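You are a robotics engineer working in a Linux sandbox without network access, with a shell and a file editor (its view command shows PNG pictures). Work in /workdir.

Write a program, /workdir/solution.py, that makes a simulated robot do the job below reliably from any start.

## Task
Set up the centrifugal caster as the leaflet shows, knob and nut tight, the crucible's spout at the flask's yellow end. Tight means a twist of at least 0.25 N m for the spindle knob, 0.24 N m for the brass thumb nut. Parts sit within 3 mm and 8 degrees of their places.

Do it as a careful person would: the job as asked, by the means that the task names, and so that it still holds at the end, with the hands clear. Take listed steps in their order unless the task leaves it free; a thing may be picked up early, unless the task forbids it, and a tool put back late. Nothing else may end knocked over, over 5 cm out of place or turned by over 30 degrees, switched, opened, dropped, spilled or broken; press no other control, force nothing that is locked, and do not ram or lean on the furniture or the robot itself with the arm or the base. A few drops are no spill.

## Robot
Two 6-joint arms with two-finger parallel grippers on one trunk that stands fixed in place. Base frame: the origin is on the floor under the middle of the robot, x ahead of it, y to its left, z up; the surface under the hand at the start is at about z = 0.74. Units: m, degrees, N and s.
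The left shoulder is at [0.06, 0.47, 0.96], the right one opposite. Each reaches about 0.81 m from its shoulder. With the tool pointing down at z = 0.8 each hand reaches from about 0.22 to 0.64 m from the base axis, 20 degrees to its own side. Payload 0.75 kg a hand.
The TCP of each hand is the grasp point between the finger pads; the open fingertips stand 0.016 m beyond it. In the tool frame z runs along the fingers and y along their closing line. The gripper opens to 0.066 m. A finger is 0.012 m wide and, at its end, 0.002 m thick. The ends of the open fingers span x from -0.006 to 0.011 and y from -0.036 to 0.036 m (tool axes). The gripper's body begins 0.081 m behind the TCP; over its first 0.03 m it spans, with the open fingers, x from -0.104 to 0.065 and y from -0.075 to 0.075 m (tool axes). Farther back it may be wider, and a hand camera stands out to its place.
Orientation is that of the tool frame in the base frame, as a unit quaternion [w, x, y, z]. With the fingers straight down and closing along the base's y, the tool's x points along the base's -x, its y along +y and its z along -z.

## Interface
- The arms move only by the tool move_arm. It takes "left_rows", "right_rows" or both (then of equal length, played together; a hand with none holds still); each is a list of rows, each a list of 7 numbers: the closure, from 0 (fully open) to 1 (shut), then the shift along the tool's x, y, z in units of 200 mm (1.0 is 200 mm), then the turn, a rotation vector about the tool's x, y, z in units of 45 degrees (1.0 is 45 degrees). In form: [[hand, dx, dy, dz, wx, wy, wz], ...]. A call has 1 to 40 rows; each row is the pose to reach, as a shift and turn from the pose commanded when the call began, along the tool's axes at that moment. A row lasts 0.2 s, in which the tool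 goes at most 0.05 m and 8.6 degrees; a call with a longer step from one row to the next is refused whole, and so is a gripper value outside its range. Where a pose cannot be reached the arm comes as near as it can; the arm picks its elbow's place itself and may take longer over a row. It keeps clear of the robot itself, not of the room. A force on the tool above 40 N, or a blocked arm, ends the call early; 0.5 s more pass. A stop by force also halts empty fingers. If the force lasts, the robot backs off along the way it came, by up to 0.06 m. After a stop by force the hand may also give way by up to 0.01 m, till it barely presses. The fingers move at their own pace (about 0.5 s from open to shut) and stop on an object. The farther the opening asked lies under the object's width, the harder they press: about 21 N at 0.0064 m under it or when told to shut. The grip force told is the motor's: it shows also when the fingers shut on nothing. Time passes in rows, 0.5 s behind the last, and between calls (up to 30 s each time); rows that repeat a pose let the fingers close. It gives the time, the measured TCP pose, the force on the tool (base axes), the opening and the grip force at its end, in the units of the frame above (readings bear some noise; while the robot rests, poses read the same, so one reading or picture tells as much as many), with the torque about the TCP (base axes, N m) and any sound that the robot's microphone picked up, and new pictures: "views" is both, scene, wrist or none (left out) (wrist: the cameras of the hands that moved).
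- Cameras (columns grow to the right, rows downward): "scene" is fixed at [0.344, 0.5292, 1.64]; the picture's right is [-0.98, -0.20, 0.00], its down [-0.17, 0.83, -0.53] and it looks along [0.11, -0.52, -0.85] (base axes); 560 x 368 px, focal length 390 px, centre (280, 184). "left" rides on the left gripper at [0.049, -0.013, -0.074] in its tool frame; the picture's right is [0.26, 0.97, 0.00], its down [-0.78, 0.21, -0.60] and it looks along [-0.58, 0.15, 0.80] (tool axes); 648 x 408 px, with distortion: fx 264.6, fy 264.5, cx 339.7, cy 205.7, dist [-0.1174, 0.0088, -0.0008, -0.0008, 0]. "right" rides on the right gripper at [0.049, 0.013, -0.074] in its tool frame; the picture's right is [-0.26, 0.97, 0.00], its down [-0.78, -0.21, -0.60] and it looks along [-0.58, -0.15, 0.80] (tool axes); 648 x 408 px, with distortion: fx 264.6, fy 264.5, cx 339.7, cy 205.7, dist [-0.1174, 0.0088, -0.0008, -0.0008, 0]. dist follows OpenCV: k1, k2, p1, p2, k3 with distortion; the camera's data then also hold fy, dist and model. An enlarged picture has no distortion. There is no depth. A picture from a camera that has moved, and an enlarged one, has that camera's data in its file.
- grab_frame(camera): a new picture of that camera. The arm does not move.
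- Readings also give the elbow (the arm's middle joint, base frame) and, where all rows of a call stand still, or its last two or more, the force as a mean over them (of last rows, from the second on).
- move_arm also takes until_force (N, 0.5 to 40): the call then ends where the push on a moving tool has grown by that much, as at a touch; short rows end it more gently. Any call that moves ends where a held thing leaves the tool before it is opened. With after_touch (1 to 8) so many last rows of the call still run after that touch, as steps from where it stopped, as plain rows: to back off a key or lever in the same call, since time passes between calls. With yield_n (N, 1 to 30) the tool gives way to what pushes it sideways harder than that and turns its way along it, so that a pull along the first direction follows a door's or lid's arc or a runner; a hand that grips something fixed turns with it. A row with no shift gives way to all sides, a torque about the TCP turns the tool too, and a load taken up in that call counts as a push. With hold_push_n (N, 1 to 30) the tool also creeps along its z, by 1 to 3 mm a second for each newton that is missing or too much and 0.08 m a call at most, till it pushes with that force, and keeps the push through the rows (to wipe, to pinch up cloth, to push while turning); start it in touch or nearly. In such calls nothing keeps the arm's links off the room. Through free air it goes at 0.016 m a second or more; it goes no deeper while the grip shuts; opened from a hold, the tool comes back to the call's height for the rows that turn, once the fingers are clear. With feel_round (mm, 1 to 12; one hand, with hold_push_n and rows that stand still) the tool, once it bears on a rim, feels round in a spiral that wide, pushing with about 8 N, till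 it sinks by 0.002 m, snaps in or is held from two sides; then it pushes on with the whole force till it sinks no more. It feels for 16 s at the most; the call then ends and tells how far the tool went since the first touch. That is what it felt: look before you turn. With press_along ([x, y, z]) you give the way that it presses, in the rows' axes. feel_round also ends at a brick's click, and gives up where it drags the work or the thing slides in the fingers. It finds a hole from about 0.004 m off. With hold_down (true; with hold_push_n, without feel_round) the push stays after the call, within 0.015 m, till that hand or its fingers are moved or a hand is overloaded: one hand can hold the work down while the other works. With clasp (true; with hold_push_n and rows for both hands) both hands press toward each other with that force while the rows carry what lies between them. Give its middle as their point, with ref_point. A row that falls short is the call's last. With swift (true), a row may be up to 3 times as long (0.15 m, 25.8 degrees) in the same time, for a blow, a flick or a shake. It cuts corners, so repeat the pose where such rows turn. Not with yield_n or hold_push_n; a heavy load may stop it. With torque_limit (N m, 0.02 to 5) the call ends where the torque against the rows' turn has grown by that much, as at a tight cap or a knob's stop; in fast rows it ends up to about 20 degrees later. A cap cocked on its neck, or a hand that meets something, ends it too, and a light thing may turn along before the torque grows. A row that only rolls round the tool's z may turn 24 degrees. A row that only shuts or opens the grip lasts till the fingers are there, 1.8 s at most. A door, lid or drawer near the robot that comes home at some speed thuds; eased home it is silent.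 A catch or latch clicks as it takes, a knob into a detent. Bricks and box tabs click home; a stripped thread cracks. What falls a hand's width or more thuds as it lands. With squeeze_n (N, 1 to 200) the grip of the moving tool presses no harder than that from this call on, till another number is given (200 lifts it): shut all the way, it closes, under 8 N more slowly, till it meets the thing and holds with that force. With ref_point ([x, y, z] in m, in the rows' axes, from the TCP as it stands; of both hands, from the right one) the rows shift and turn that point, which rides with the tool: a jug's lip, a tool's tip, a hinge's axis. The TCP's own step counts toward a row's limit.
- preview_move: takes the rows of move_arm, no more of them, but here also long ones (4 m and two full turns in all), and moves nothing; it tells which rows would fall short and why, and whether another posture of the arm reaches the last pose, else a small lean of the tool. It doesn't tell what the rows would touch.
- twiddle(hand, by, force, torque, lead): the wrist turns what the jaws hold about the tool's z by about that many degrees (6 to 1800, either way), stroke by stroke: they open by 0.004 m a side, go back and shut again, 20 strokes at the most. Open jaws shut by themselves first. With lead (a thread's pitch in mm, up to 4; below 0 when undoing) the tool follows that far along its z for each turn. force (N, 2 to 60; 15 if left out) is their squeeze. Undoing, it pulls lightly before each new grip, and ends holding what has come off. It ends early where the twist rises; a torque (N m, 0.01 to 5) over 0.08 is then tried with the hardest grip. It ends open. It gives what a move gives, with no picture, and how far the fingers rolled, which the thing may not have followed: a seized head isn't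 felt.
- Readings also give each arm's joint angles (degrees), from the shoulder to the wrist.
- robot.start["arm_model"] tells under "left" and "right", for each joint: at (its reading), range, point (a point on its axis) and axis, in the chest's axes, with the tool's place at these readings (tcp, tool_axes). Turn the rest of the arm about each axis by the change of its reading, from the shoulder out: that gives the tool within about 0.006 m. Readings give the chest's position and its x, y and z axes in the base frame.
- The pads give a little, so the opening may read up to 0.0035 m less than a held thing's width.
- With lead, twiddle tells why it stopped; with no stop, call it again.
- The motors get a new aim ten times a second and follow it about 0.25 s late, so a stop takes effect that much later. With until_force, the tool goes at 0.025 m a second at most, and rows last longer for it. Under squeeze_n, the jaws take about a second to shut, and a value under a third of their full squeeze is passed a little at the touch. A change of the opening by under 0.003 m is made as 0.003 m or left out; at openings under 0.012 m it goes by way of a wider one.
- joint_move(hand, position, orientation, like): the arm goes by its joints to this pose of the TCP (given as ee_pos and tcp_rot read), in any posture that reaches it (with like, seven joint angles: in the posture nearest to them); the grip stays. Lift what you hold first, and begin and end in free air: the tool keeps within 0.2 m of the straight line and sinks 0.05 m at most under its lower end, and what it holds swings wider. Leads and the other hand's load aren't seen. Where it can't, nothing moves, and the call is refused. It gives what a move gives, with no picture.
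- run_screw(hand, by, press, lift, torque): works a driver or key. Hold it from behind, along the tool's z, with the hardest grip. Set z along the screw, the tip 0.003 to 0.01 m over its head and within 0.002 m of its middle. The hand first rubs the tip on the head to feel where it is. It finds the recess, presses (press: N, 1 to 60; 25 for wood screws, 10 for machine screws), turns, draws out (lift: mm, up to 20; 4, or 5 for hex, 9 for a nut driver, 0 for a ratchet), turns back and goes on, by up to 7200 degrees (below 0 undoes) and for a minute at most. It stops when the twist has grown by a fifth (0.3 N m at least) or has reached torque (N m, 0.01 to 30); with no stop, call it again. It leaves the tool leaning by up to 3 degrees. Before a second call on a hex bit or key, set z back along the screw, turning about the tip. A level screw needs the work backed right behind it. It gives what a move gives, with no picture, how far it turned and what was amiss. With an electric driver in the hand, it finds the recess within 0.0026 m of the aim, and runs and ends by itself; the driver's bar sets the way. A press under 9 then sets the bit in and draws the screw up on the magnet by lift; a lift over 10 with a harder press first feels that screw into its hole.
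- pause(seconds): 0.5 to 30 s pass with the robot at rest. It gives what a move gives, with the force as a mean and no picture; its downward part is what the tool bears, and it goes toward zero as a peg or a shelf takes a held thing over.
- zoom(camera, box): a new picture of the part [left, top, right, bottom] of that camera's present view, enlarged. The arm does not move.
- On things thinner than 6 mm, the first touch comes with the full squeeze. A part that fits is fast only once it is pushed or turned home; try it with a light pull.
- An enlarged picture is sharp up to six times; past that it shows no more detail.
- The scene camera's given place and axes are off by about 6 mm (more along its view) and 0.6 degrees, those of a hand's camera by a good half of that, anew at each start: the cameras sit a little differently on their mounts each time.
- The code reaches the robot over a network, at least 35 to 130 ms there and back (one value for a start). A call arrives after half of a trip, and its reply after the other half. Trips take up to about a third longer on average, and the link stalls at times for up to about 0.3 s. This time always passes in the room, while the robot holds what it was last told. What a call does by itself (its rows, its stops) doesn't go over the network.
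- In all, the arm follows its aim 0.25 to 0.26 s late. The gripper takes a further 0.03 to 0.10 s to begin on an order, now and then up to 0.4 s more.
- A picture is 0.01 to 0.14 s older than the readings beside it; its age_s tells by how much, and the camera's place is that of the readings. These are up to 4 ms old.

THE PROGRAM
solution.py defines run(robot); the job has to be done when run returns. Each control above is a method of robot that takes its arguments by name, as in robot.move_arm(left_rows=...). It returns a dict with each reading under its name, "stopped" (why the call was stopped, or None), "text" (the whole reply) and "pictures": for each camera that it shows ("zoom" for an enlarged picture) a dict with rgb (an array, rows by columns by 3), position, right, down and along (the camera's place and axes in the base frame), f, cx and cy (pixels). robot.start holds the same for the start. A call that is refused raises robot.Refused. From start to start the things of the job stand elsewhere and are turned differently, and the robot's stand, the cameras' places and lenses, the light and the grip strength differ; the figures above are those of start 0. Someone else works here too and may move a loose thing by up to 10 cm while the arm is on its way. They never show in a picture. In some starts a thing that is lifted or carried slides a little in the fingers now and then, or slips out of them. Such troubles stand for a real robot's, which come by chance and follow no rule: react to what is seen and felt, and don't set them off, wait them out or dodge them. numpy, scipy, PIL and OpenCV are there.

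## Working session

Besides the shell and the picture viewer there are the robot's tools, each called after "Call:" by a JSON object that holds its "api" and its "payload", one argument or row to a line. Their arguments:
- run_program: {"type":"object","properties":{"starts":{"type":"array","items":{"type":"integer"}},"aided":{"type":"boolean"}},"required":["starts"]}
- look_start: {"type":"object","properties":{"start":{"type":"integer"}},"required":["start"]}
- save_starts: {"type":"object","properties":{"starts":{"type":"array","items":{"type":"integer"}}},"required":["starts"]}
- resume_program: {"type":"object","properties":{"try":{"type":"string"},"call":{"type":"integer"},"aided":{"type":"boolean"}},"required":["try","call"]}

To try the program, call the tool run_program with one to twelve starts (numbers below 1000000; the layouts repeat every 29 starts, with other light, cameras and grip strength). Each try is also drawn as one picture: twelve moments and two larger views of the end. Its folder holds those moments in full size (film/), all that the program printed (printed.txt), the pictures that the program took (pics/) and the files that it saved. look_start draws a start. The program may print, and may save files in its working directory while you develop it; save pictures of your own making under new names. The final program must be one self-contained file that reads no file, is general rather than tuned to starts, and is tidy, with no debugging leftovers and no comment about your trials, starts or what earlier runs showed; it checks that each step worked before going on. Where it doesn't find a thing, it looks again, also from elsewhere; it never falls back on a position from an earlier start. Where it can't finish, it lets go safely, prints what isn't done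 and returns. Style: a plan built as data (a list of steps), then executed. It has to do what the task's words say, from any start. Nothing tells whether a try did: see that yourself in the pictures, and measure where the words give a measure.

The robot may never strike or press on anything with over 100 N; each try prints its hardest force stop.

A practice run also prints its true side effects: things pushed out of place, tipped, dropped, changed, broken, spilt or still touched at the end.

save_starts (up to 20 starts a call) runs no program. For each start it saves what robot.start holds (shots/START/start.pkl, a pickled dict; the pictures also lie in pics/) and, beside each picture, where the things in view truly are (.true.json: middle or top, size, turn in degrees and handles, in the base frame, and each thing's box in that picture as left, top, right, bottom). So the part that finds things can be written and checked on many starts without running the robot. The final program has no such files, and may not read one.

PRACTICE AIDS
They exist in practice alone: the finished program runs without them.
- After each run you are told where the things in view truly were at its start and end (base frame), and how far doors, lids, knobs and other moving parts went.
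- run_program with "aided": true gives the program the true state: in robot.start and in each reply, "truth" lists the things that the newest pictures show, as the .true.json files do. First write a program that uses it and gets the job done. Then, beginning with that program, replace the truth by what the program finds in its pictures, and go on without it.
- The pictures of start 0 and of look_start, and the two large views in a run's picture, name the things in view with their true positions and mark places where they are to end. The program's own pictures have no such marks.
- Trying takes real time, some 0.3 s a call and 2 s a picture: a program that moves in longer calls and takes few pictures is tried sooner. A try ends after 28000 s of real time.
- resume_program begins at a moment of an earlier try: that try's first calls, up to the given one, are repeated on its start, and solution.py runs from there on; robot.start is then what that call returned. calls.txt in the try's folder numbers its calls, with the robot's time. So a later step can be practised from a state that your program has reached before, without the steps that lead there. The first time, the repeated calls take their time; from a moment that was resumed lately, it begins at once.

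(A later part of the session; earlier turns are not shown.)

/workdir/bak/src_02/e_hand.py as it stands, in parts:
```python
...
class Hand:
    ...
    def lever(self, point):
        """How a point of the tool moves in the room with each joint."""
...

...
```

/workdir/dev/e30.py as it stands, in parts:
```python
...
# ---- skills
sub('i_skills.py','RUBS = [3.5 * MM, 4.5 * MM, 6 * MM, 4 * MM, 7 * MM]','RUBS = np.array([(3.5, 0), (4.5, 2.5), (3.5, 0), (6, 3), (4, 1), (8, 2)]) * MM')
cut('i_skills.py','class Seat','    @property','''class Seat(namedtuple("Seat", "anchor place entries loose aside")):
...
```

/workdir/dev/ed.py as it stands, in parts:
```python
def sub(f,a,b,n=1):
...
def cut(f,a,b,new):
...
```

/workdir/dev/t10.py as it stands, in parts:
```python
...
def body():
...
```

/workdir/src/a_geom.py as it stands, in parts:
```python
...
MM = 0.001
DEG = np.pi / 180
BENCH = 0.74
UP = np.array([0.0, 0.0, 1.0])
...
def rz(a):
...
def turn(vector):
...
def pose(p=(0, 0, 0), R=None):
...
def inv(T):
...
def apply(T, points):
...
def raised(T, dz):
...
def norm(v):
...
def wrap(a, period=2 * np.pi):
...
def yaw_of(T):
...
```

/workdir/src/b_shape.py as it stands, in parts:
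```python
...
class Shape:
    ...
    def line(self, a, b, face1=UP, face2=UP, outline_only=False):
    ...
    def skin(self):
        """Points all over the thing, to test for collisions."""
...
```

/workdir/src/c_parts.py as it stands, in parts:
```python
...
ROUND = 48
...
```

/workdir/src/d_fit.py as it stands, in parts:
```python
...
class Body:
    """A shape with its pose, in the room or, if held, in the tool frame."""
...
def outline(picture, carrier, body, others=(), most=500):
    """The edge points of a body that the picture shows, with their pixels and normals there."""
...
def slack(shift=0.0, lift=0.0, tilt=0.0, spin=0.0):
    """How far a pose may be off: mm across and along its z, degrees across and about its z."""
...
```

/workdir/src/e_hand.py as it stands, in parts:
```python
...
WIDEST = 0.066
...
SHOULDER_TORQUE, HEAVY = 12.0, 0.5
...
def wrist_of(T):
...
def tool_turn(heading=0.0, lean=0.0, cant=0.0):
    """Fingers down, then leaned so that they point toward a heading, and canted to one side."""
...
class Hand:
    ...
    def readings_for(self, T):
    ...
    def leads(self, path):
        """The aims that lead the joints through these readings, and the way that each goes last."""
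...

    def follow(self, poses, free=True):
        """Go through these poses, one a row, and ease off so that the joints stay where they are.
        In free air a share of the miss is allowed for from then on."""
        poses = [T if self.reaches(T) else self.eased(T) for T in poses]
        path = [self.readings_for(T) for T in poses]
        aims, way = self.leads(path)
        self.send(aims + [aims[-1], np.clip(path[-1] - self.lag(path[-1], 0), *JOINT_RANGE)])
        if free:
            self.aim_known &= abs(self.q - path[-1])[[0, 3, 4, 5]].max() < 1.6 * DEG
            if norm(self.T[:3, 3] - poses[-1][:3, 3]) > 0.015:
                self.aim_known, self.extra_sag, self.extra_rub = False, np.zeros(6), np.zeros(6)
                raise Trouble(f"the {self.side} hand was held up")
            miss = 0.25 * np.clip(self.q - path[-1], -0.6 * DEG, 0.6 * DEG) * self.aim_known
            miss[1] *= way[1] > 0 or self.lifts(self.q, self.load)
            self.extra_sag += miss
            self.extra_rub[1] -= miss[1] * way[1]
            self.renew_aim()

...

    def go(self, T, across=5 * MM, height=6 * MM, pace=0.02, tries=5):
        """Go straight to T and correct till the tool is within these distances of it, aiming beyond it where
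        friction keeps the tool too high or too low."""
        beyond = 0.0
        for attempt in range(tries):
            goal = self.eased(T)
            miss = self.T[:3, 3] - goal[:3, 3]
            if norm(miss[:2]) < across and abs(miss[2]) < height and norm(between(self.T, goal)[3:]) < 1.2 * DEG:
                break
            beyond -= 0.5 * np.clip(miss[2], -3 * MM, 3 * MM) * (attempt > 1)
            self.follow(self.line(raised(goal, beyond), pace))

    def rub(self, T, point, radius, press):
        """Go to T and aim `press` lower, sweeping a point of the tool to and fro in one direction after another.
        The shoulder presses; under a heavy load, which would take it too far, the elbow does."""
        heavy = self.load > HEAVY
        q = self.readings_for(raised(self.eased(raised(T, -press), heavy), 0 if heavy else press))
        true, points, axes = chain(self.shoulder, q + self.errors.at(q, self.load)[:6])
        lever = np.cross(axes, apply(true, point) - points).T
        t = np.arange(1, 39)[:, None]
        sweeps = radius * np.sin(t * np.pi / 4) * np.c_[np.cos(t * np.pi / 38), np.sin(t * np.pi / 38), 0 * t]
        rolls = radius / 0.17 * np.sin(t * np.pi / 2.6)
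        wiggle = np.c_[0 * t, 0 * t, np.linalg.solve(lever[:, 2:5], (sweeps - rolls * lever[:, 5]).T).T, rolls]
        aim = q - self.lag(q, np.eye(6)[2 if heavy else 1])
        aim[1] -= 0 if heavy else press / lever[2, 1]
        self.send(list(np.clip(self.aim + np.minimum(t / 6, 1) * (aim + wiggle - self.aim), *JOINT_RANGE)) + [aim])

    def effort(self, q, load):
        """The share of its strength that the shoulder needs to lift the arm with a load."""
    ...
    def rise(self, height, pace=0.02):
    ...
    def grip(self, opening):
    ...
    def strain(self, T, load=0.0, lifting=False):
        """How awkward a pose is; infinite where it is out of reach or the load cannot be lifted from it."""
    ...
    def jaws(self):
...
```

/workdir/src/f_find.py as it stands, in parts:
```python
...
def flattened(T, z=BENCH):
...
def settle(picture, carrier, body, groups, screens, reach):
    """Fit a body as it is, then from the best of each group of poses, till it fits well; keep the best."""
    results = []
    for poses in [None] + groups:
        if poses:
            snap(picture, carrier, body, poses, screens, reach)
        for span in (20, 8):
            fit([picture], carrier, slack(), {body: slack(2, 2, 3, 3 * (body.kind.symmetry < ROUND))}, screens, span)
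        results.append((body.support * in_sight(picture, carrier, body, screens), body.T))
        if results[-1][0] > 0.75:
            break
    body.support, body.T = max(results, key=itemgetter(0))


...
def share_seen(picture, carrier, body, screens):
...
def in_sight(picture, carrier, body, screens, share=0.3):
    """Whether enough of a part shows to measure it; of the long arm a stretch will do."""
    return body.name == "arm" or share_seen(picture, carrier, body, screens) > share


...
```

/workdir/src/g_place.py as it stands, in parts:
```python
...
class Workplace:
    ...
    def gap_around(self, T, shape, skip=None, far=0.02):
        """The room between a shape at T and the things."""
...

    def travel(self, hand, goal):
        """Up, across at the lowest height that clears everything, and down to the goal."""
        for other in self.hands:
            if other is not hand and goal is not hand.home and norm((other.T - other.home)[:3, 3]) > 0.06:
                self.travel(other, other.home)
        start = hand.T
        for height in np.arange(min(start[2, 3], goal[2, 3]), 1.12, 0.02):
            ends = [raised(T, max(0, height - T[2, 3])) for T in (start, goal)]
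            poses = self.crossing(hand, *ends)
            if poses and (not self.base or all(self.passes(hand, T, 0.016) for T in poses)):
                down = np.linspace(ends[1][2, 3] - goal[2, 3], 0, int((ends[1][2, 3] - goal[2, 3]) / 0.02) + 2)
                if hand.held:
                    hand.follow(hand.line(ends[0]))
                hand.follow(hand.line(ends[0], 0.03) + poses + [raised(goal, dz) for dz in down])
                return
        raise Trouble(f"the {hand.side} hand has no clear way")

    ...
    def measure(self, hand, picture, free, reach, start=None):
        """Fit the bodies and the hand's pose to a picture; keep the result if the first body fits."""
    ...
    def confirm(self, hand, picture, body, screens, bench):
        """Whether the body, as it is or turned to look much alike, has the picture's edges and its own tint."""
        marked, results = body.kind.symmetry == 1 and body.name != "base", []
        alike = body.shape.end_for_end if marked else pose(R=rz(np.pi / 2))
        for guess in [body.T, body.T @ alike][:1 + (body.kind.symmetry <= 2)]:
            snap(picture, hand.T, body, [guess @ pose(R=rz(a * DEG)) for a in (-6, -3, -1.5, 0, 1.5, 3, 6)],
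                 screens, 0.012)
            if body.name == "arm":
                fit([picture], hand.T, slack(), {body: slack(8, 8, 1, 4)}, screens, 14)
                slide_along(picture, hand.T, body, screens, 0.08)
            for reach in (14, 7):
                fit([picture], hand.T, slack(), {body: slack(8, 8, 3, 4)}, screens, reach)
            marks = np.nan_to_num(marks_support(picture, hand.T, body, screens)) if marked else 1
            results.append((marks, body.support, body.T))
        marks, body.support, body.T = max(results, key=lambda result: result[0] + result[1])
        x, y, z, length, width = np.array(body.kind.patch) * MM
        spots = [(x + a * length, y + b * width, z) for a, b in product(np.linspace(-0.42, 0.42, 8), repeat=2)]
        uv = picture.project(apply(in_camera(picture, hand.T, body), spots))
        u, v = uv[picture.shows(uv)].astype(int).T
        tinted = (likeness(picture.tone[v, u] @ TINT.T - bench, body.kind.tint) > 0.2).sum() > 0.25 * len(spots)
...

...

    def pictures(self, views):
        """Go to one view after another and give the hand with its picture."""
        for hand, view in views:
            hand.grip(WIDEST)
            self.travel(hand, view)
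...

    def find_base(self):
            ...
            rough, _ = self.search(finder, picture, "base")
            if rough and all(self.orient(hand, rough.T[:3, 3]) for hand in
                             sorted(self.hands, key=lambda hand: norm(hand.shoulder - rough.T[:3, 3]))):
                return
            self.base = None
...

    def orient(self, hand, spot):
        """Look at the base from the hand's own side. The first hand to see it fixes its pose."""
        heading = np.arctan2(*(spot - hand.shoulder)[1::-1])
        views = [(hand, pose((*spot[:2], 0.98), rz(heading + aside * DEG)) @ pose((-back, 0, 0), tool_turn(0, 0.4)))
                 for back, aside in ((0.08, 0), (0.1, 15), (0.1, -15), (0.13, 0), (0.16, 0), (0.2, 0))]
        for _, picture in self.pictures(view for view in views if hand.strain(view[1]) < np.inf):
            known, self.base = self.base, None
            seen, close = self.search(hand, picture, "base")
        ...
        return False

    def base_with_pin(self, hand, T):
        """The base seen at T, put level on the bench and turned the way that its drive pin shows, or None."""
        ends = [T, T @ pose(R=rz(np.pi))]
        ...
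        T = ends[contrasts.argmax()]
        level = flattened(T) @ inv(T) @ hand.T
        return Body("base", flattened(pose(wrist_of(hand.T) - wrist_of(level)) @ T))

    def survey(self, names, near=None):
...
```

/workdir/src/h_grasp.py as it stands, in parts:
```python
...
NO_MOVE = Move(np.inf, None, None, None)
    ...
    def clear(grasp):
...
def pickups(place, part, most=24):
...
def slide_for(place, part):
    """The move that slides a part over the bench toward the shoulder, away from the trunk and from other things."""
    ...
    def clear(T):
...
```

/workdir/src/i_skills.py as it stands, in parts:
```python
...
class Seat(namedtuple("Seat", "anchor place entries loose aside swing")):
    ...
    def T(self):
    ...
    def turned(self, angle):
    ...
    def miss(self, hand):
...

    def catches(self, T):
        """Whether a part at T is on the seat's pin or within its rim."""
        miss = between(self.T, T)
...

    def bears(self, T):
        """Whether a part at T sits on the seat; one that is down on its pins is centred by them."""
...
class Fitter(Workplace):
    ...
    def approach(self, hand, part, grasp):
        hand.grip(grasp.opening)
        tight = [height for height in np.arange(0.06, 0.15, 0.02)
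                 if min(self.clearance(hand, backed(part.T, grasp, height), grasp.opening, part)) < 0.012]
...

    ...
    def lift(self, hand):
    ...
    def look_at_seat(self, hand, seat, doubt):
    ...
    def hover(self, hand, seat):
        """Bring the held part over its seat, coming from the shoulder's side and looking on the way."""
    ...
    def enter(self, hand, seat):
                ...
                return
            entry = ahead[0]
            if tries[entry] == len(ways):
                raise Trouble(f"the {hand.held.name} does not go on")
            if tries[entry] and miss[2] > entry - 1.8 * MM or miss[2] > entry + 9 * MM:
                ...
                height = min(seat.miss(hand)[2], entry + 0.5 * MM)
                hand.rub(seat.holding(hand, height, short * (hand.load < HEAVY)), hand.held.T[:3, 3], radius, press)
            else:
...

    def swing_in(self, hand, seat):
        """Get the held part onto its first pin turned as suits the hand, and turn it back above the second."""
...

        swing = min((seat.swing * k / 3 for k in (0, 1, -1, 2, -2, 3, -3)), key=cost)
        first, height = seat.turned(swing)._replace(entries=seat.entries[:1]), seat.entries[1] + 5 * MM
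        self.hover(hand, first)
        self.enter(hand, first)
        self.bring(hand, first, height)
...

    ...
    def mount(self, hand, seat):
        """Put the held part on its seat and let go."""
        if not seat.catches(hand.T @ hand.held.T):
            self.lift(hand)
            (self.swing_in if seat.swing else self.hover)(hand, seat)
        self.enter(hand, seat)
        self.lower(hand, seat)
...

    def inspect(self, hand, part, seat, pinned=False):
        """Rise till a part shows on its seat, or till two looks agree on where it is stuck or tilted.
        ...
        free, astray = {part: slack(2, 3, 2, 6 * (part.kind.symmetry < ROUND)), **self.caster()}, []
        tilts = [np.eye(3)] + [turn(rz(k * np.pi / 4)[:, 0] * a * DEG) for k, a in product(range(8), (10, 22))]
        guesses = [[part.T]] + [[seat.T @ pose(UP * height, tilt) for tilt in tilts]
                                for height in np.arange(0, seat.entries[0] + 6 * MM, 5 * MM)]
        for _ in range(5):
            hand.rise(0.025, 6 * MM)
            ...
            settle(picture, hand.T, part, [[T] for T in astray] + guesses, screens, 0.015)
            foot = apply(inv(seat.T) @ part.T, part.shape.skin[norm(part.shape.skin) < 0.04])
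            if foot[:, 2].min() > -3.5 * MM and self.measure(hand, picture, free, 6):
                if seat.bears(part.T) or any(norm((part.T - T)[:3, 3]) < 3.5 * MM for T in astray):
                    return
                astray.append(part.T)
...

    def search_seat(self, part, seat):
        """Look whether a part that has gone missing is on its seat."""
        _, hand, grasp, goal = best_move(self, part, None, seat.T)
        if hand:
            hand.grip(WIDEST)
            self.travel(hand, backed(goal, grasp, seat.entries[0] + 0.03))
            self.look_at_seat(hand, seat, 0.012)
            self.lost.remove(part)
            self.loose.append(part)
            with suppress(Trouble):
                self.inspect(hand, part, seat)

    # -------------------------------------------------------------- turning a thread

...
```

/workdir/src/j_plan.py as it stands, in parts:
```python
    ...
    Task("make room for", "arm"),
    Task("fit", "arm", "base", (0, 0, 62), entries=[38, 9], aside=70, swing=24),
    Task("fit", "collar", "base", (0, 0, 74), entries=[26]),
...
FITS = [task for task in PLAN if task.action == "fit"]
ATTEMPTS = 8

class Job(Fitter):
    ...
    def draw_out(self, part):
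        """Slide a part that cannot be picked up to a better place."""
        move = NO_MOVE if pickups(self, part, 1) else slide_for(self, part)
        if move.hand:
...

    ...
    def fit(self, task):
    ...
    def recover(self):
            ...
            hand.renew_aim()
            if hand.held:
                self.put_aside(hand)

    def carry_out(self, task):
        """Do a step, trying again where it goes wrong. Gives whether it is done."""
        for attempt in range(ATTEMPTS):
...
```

```bash
cd /workdir && cp -r src bak/src_08 && cat dev/ed.py && python3 - <<'E'
import sys; sys.path.insert(0,'dev')
from ed import *
sub('f_find','''        for span in (20, 8):
            fit([picture], carrier, slack(), {body: slack(2, 2, 3, 3 * (body.kind.symmetry < ROUND))}, screens, span)
        results.append((body.support * in_sight(picture, carrier, body, screens), body.T))
        if results[-1][0] > 0.75:
            break
    body.support, body.T = max(results, key=itemgetter(0))
''','''        for span in (20, 8) if poses else (8, 20, 8):
            fit([picture], carrier, slack(), {body: slack(2, 2, 3, 3 * (body.kind.symmetry < ROUND))}, screens, span)
            results.append((body.support * in_sight(picture, carrier, body, screens), body.T))
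        body.support, body.T = max(results, key=itemgetter(0))
        if body.support > 0.75:
            return
''')
sub('f_find','''    return body.name == "arm" or share_seen(picture, carrier, body, screens) > share
''','''    if body.name == "arm":
        return len(outline(picture, carrier, body, screens)[0]) > 120
    return share_seen(picture, carrier, body, screens) > share
''')
sub('g_place','''        """The base seen at T, put level on the bench and turned the way that its drive pin shows, or None."""''',
'''        """The base seen at T, turned the way that its drive pin shows, or None. A slight tilt or skew
        is put down to the wrist's readings."""''')
sub('g_place','''        level = flattened(T) @ inv(T) @ hand.T
        return Body("base", flattened(pose(wrist_of(hand.T) - wrist_of(level)) @ T))
''','''        skew = wrap(4 * yaw_of(T)) / 4
        square = flattened(T) @ pose(R=rz(-skew * (abs(skew) < 10 * DEG)))
        return Body("base", flattened(pose(wrist_of(hand.T) - wrist_of(square @ inv(T) @ hand.T)) @ square))
''')
sub('g_place','''                if hand.held:
                    hand.follow(hand.line(ends[0]))
                hand.follow(hand.line(ends[0], 0.03) + poses + [raised(goal, dz) for dz in down])
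''','''                if hand.held:
                    hand.follow(hand.line(ends[0]))
                up = [] if hand.held else hand.line(ends[0], 0.03)
                hand.follow(up + poses[not up:] + [raised(goal, dz) for dz in down])
''')
sub('g_place','''    def travel(self, hand, goal):
''','''    def set_jaws(self, hand, opening):
        """Change the opening of an empty hand, rising first till its fingers are clear."""
        for _ in range(3):
            if opening != hand.opening and self.base and self.gap_around(hand.T, hand.jaws().shape) < 0.012:
                hand.rise(0.02, 0.01)
        hand.grip(opening)

    def travel(self, hand, goal):
''')
sub('g_place','''            hand.grip(WIDEST)
            self.travel(hand, view)''','''            self.set_jaws(hand, WIDEST)
            self.travel(hand, view)''')
sub('g_place','''    def pictures(self, views):
''','''    def views_of(self, hand, spot):
        """The hand's places for a look at a spot from its own side."""
        heading = np.arctan2(*(spot - hand.shoulder)[1::-1])
        views = [pose((*spot[:2], 0.98), rz(heading + aside * DEG)) @ pose((-back, 0, 0), tool_turn(0, 0.4))
                 for back, aside in ((0.08, 0), (0.1, 15), (0.1, -15), (0.13, 0), (0.16, 0), (0.2, 0))]
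        return [(hand, view) for view in views if hand.strain(view) < np.inf]

    def nearest_hands(self, spot):
        return sorted(self.hands, key=lambda hand: norm(hand.shoulder - spot))

    def pictures(self, views):
''')
sub('g_place','''            if rough and all(self.orient(hand, rough.T[:3, 3]) for hand in
                             sorted(self.hands, key=lambda hand: norm(hand.shoulder - rough.T[:3, 3]))):
''','''            if rough and all(self.orient(hand, rough.T[:3, 3]) for hand in self.nearest_hands(rough.T[:3, 3])):
''')
sub('g_place','''        heading = np.arctan2(*(spot - hand.shoulder)[1::-1])
        views = [(hand, pose((*spot[:2], 0.98), rz(heading + aside * DEG)) @ pose((-back, 0, 0), tool_turn(0, 0.4)))
                 for back, aside in ((0.08, 0), (0.1, 15), (0.1, -15), (0.13, 0), (0.16, 0), (0.2, 0))]
        for _, picture in self.pictures(view for view in views if hand.strain(view[1]) < np.inf):
''','''        for _, picture in self.pictures(self.views_of(hand, spot)):
''')
sub('e_hand','''        path = [self.readings_for(T) for T in poses]
        aims, way = self.leads(path)
''','''        path = self.paced([self.readings_for(T) for T in poses])
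        aims, way = self.leads(path)
''')
sub('e_hand','''    def follow(self, poses, free=True):
''','''    def paced(self, path):
        """The path in smaller steps where the shoulder has to lift with little strength to spare."""
        steps = []
        for last, q in zip([self.q] + path, path):
            stride = np.interp(self.effort(last, self.load), (0.7, 0.8, 0.9), (12, 3, 1)) * DEG
            steps += list(np.linspace(last, q, 2 + int(max(0, last[1] - q[1]) / stride))[1:])
        return steps

    def follow(self, poses, free=True):
''')
sub('e_hand','pace=0.02, tries=5):','pace=0.02, tries=7):')
sub('e_hand','''            beyond -= 0.5 * np.clip(miss[2], -3 * MM, 3 * MM) * (attempt > 1)
''','''            if attempt > 1:
                beyond -= 0.5 * np.clip(miss[2], -3 * MM, 3 * MM)
                across, height = across + 0.3 * MM, height + 0.5 * MM
''')
sub('e_hand','''        lever = np.cross(axes, apply(true, point) - points).T
        t = np.arange(1, 39)[:, None]
        sweeps = radius * np.sin(t * np.pi / 4) * np.c_[np.cos(t * np.pi / 38), np.sin(t * np.pi / 38), 0 * t]
        rolls = radius / 0.17 * np.sin(t * np.pi / 2.6)
        wiggle = np.c_[0 * t, 0 * t, np.linalg.solve(lever[:, 2:5], (sweeps - rolls * lever[:, 5]).T).T, rolls]
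''','''        lever = np.c_[np.cross(axes, apply(true, point) - points), axes @ true[:3, 2]].T
        t = np.arange(1, 39)[:, None]
        sweeps = radius * np.sin(t * np.pi / 4) * np.c_[np.cos(t * np.pi / 38), np.sin(t * np.pi / 38), 0 * t]
        rolls = radius / 0.17 * np.sin(t * np.pi / 2.6)
        wiggle = np.c_[0 * t, 0 * t, np.linalg.solve(lever[:, 2:], np.c_[sweeps, rolls].T).T]
''')
sub('i_skills','''        hand.grip(grasp.opening)
        tight =''','''        self.set_jaws(hand, grasp.opening)
        tight =''')
sub('i_skills','''            entry = ahead[0]
            if tries[entry] == len(ways):
''','''            entry, first = ahead[0], len(ahead) == len(seat.entries)
            if tries[entry] >= (len(ways) if first or norm(miss[3:5]) < 7 * DEG else 2):
''')
sub('i_skills','short * (hand.load < HEAVY))','short * first)')
sub('i_skills','''        swing = min((seat.swing * k / 3 for k in (0, 1, -1, 2, -2, 3, -3)), key=cost)
        first, height = seat.turned(swing)._replace(entries=seat.entries[:1]), seat.entries[1] + 5 * MM
        self.hover(hand, first)
''','''        swing = seat.miss(hand)[5] if caught else min(seat.swing * np.array([0, 1, -1, 2, -2, 3, -3]) / 3, key=cost)
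        first, height = seat.turned(swing)._replace(entries=seat.entries[:-1]), seat.entries[-1] + 5 * MM
        if not caught:
            self.hover(hand, first)
''')
sub('i_skills','def swing_in(self, hand, seat):','def swing_in(self, hand, seat, caught):')
sub('i_skills','''        if not seat.catches(hand.T @ hand.held.T):
            self.lift(hand)
            (self.swing_in if seat.swing else self.hover)(hand, seat)
''','''        caught = seat.catches(hand.T @ hand.held.T)
        if not caught:
            self.lift(hand)
        if seat.swing:
            self.swing_in(hand, seat, caught)
        elif not caught:
            self.hover(hand, seat)
''')
sub('i_skills','''    def catches(self, T):
''','''    def mishaps(self):
        """Groups of poses in which a part may have stuck on its way to the seat."""
        tilts = [np.eye(3)] + [turn(rz(k * np.pi / 4)[:, 0] * a * DEG) for a, k in product((10, 22), range(8))]
        groups = [[self.T @ pose(UP * height, tilt) for tilt in tilts]
                  for height in np.arange(0, self.entries[0] + 6 * MM, 5 * MM)]
        for angles in np.arange(-180, 180, 3).reshape(-1, 8) * DEG if self.swing else ():
            groups.append([self.turned(angle).T @ pose(UP * 6 * MM, tilt) for angle, tilt in product(angles, tilts)])
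        return groups

    def catches(self, T):
''')
sub('i_skills','''        tilts = [np.eye(3)] + [turn(rz(k * np.pi / 4)[:, 0] * a * DEG) for k, a in product(range(8), (10, 22))]
        guesses = [[part.T]] + [[seat.T @ pose(UP * height, tilt) for tilt in tilts]
                                for height in np.arange(0, seat.entries[0] + 6 * MM, 5 * MM)]
''','''        guesses, foot = [[part.T]] + seat.mishaps(), part.shape.skin[norm(part.shape.skin) < 0.04]
''')
sub('i_skills','''            foot = apply(inv(seat.T) @ part.T, part.shape.skin[norm(part.shape.skin) < 0.04])
            if foot[:, 2].min() > -3.5 * MM and self.measure(hand, picture, free, 6):
                if seat.bears(part.T) or any(norm((part.T - T)[:3, 3]) < 3.5 * MM for T in astray):
''','''            if apply(inv(seat.T) @ part.T, foot)[:, 2].min() > -3.5 * MM and self.measure(hand, picture, free, 6):
                if seat.bears(part.T) or any(norm(apply(part.T - T, foot)).mean() < 4 * MM for T in astray):
''')
cut('i_skills','    def search_seat(self, part, seat):','    # -------------------------------------------------------------- turning','''    def search_seat(self, part, seat):
        """Look with one hand, then with the other, whether a part that has gone missing is on its seat."""
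        spot = seat.T[:3, 3]
        for hand, _ in self.pictures(view for hand in self.nearest_hands(spot) for view in self.views_of(hand, spot)[:1]):
            self.look_at_seat(hand, seat, 0.012)
            self.lost.remove(part)
            self.loose.append(part)
            with suppress(Trouble):
                return self.inspect(hand, part, seat)

''')
sub('j_plan','entries=[38, 9]','entries=[38, 35, 9]')
sub('j_plan','''        move = NO_MOVE if pickups(self, part, 1) else slide_for(self, part)''','''        move = NO_MOVE if part.T[2, 3] > BENCH + 0.03 or pickups(self, part, 1) else slide_for(self, part)''')
sub('j_plan','ATTEMPTS = 8','ATTEMPTS = 10')
E
sed -n 1,94p src/a_geom.py; sed -n 1,127p src/b_shape.py
```

```text
def sub(f,a,b,n=1):
    p='/workdir/'+(f if '/' in f else 'src/'+f); s=open(p).read()
    assert s.count(a)>=1,(f,a)
    assert n==0 or s.count(a)==n,(f,a,s.count(a))
    open(p,'w').write(s.replace(a,b))
def cut(f,a,b,new):
    "replace from the start of a up to (not including) b"
    p='/workdir/'+(f if '/' in f else 'src/'+f); s=open(p).read(); assert s.count(a)==1,(f,a,s.count(a)); i=s.index(a); j=s.index(b,i+1) if b else len(s)
    open(p,'w').write(s[:i]+new+s[j:])
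from collections import Counter, namedtuple
from contextlib import contextmanager, suppress
from functools import cached_property, lru_cache
from heapq import heappop, heappush
from itertools import dropwhile, islice, product
from operator import itemgetter

import cv2
import numpy as np
from scipy.spatial import ConvexHull, KDTree
from scipy.spatial.transform import Rotation

MM = 0.001
DEG = np.pi / 180
BENCH = 0.74
UP = np.array([0.0, 0.0, 1.0])


# ------------------------------------------------------------------ poses

def rx(a):
    c, s = np.cos(a), np.sin(a)
    return np.array([[1, 0, 0], [0, c, -s], [0, s, c]])


def ry(a):
    c, s = np.cos(a), np.sin(a)
    return np.array([[c, 0, s], [0, 1, 0], [-s, 0, c]])


def rz(a):
    c, s = np.cos(a), np.sin(a)
    return np.array([[c, -s, 0], [s, c, 0], [0, 0, 1]])


def turn(vector):
    return cv2.Rodrigues(np.asarray(vector, float))[0]


def rotvec(R):
    return Rotation.from_matrix(R).as_rotvec()


def pose(p=(0, 0, 0), R=None):
    T = np.eye(4)
    T[:3, 3] = p
    if R is not None:
        T[:3, :3] = R
    return T


def inv(T):
    return pose(-T[:3, :3].T @ T[:3, 3], T[:3, :3].T)


def apply(T, points):
    return np.asarray(points) @ T[:3, :3].T + T[:3, 3]


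def step(x):
    """The pose of a shift and a rotation vector."""
    return pose(x[:3], turn(x[3:]))


def between(A, B):
    """The shift and the rotation vector that lead from A to B, in A's axes."""
    D = inv(A) @ B
    return np.r_[D[:3, 3], rotvec(D[:3, :3])]


def raised(T, dz):
    return pose(UP * dz) @ T


def norm(v):
    return np.linalg.norm(v, axis=-1)


def unit(v):
    return v / np.maximum(norm(v), 1e-12)[..., None]


def wrap(a, period=2 * np.pi):
    return (a + period / 2) % period - period / 2


def yaw_of(T):
    return np.arctan2(T[1, 0], T[0, 0])


def tilt_of(T):
    return np.arccos(np.clip(T[2, 2], -1, 1))


# ------------------------------------------------------------------ shapes

Solid = namedtuple("Solid", "planes corners middle radius")


class Shape:
    """A thing as convex solids with points along its edges; it is built in millimetres."""

    def __init__(self, spacing=1.5):
        self.spacing = spacing
        self.solids = []
        self.edges = np.zeros((0, 13))

    def line(self, a, b, face1=UP, face2=UP, outline_only=False):
        a, b = np.asarray(a, float), np.asarray(b, float)
        count = max(1, int(norm(b - a) / self.spacing + 0.37))
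        points = a + (b - a) * ((np.arange(count) + 0.5) / count)[:, None]
        rest = np.tile(np.r_[unit(b - a), face1, face2, outline_only], (count, 1))
        self.edges = np.vstack([self.edges, np.c_[points * MM, rest]])
        return self

    def mark(self, ring, face=UP):
        """A closed line on a face, such as the rim of a hole."""
        for a, b in zip(ring, np.roll(ring, -1, 0)):
            self.line(a, b, face, face)
        return self

    def loft(self, rings, soft=(), crease=35, drawn=True):
        """A solid through rings; the rings in `soft` and flat creases show as an outline only."""
        rings = np.asarray(rings, float)
        thinned = rings[:, ::max(1, rings.shape[1] // 16)].reshape(-1, 3) * MM
        planes = np.unique(ConvexHull(thinned).equations.round(6), axis=0)
        self.solids.append(Solid(planes, thinned, thinned.mean(0), norm(thinned - thinned.mean(0)).max()))
        if not drawn:
            return self
        ahead = np.roll(rings, -1, 1)
        sides = unit(np.cross(ahead[1:] - rings[:-1], rings[1:] - ahead[:-1]))
        caps = unit(np.cross(rings, ahead).sum(1))[:, None] * np.ones_like(rings)
        faces = np.concatenate([-caps[:1], sides, caps[-1:]])
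        faces *= np.sign(caps[0, 0] @ (rings[-1].mean(0) - rings[0].mean(0)))
        for k, ring in enumerate(rings):
            for i, corner in enumerate(ring):
                self.line(corner, ahead[k, i], faces[k, i], faces[k + 1, i], k in soft)
                if k:
                    f, g = faces[k, i], faces[k, i - 1]
                    self.line(rings[k - 1, i], corner, f, g, f @ g > np.cos(crease * DEG))
        return self

    def lathe(self, profile, x=0.0, y=0.0, sides=48, **style):
        return self.loft([circle(r, z, x, y, sides) for r, z in profile], **style)

    def box(self, x0, x1, y0, y1, z0, z1, **style):
        return self.loft([oblong(x0, x1, y0, y1, z) for z in (z0, z1)], **style)

    def joined(self, other, T):
        """This shape together with another one at T."""
        both, R = Shape(), T[:3, :3]
        both.solids = self.solids + [Solid(planes @ inv(T), apply(T, corners), apply(T, middle), radius)
                                     for planes, corners, middle, radius in other.solids]
        both.edges = np.vstack([self.edges, np.c_[
            apply(T, other.edges[:, :3]), (other.edges[:, 3:12].reshape(-1, 3) @ R.T).reshape(-1, 9), other.edges[:, 12]]])
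        return both

    @cached_property
    def corners(self):
        return np.vstack([solid.corners for solid in self.solids])

    @cached_property
    def skin(self):
        """Points all over the thing, to test for collisions."""
        thinned = self.edges[np.unique((self.edges[:, :3] / (5 * MM)).round(), axis=0, return_index=True)[1], :3]
        return np.vstack([self.corners, thinned])

    @cached_property
    def end_for_end(self):
        x = self.solids[0].corners[:, 0]
        return pose((x.min() + x.max(), 0, 0), rz(np.pi))

    @cached_property
    def marks(self):
        """The shape with only those edges that tell one end of it from the other."""
        marks = self.joined(Shape(), np.eye(4))
        own, turned = (np.c_[apply(T, self.edges[:, :3]), abs(self.edges[:, 3:6]) * 5 * MM]
                       for T in (np.eye(4), self.end_for_end))
        marks.edges = self.edges[KDTree(turned).query(own)[0] > 2 * MM]
        return marks

    def facing(self, eye):
        """The edge points, with their directions, that face an eye."""
        ray = eye - self.edges[:, :3]
        a, b = (ray * self.edges[:, 6:9]).sum(1) > 0, (ray * self.edges[:, 9:12]).sum(1) > 0
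        return self.edges[np.where(self.edges[:, 12] > 0, a ^ b, a | b), :6]

    def hides(self, eye, points, margin):
        """Which of the points the thing, grown by a margin, hides from an eye."""
        hidden = np.zeros(len(points), bool)
        rays = unit(points - eye)
        for planes, _, middle, radius in self.solids:
            along = rays @ (middle - eye)
            near = np.flatnonzero((norm(middle - eye) ** 2 - along ** 2 < (radius + abs(margin)) ** 2) & ~hidden)
            start = points[near] @ planes[:, :3].T + planes[:, 3] - margin
            slope = planes[:, :3] @ eye + planes[:, 3] - margin - start + 1e-12
            cut = -start / slope
            hidden[near] = (np.where(slope < 0, cut, 0).max(1, initial=0)
                            < np.where(slope > 0, cut, 1).min(1, initial=1))
        return hidden

    def distance(self, points, far=0.05):
        """A lower bound of the nearest point's distance from the thing; below 0 inside it."""
        for planes, _, middle, radius in self.solids:
            near = points[((points - middle) ** 2).sum(1) < (radius + max(far, 0)) ** 2]
            far = (near @ planes[:, :3].T + planes[:, 3]).max(1).min(initial=far)
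        return far


def circle(r, z, x=0.0, y=0.0, sides=32):
    a = np.arange(sides) * 2 * np.pi / sides
    return np.c_[x + r * np.cos(a), y + r * np.sin(a), np.full(sides, z)]


def oblong(x0, x1, y0, y1, z, r=0.0):
    """A rectangle, with its corners rounded by r."""
    middles = [(x1 - r, y1 - r), (x0 + r, y1 - r), (x0 + r, y0 + r), (x1 - r, y0 + r)]
    return np.array([(x + r * np.cos(a), y + r * np.sin(a), z) for k, (x, y) in enumerate(middles)
                     for a in (k + np.linspace(0, 1, 6 if r else 1)) * np.pi / 2])

Traceback (most recent call last):
  File "<stdin>", line 3, in <module>
  File "/workdir/dev/ed.py", line 2, in sub
    p='/workdir/'+(f if '/' in f else 'src/'+f); s=open(p).read()
                                                   ~~~~^^^
FileNotFoundError: [Errno 2] No such file or directory: '/workdir/src/f_find'
```

```bash
cd /workdir && wc -l src/*.py && cat dev/ed.py && cat dev/mk.sh && cat dev/full.py
```

```text
    94 src/a_geom.py
   127 src/b_shape.py
   122 src/c_parts.py
   175 src/d_fit.py
   359 src/e_hand.py
   150 src/f_find.py
   304 src/g_place.py
   229 src/h_grasp.py
   340 src/i_skills.py
   220 src/j_plan.py
  2120 total
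def sub(f,a,b,n=1):
    p='/workdir/'+(f if '/' in f else 'src/'+f); s=open(p).read()
    assert s.count(a)>=1,(f,a)
    assert n==0 or s.count(a)==n,(f,a,s.count(a))
    open(p,'w').write(s.replace(a,b))
def cut(f,a,b,new):
    "replace from the start of a up to (not including) b"
    p='/workdir/'+(f if '/' in f else 'src/'+f); s=open(p).read(); assert s.count(a)==1,(f,a,s.count(a)); i=s.index(a); j=s.index(b,i+1) if b else len(s)
    open(p,'w').write(s[:i]+new+s[j:])
#!/bin/bash
cd /workdir
if [ -z "$1" ]; then cat src/*.py > solution.py; else cat src/*.py dev/rec.py "$@" > solution.py; fi
python3 -c "exec(open('solution.py').read())"
@_wrap(Fitter,'inspect')
def _(old,P,h,part,seat,*a):
    old(P,h,part,seat,*a); m=between(seat.T,part.T); print(f'  INSPECT {part.name} miss {f1(m[:3],1e3)}{f1(m[3:],1/DEG)} sup {part.support:.2f} true {R.tr(part.name)}')
@_wrap(Fitter,'swing')
def _(old,P,h,part,g,a,b):
    t=old(P,h,part,g,a,b); print(f'  {R.n} swing {(b-a)/DEG:.0f} M {t} gap {h.gap*1e3:.1f}'); return t
@_wrap(Fitter,'grab')
def _(old,P,part,m):
    G=m.grasp.G; s=f"TAKE {part.name} {m.hand.side[0]} cost {m.cost:.1f} w{m.grasp.width*1e3:.0f} lean {np.arcsin(-G[2,0])/DEG:.0f} cant {np.arcsin(G[2,1])/DEG:.0f} slant {m.grasp.slant} at {f1(part.T[:3,3],1e3)} to {f1(m.goal[:3,3],1e3)}"
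    print(s); return old(P,part,m)
@_wrap(Job,'recover')
def _(old,P):
    keep(P,'RECOVER'); return old(P)
for _n in ('locate','find','make_room_for','fit','tighten'):
    @_wrap(Job,_n)
    def _(old,P,task):
        try: return old(P,task)
        except (Trouble,R.Refused) as e:
            print(f'[{R.n}] {task.action} {task.part}: {str(e)[:90]}',file=R.out); R.troubles+=1
            if R.troubles>MAXTROUBLE: raise RuntimeError('too many troubles')
            raise
MAXTROUBLE=8; RESUME=None; LAST=99
def main(R):
    R.troubles=0; t0=time.time()
    if RESUME: P=restore(*RESUME[:2])
    else: P=Job(R); P.k=0
    if RESUME and len(RESUME)>2: P.recover()
    while P.k<min(LAST,len(PLAN)):
        task=PLAN[P.k]
        if not P.carry_out(task): break
        P.k+=1; keep(P,f'DONE {task.action} {task.part}')
    P.withdraw(); print(f'steps {P.k}/{len(PLAN)} calls {R.n} pics {R.npic} t={R.time:.0f} real {time.time()-t0:.0f} cpu {time.process_time():.0f}',file=R.out)
```

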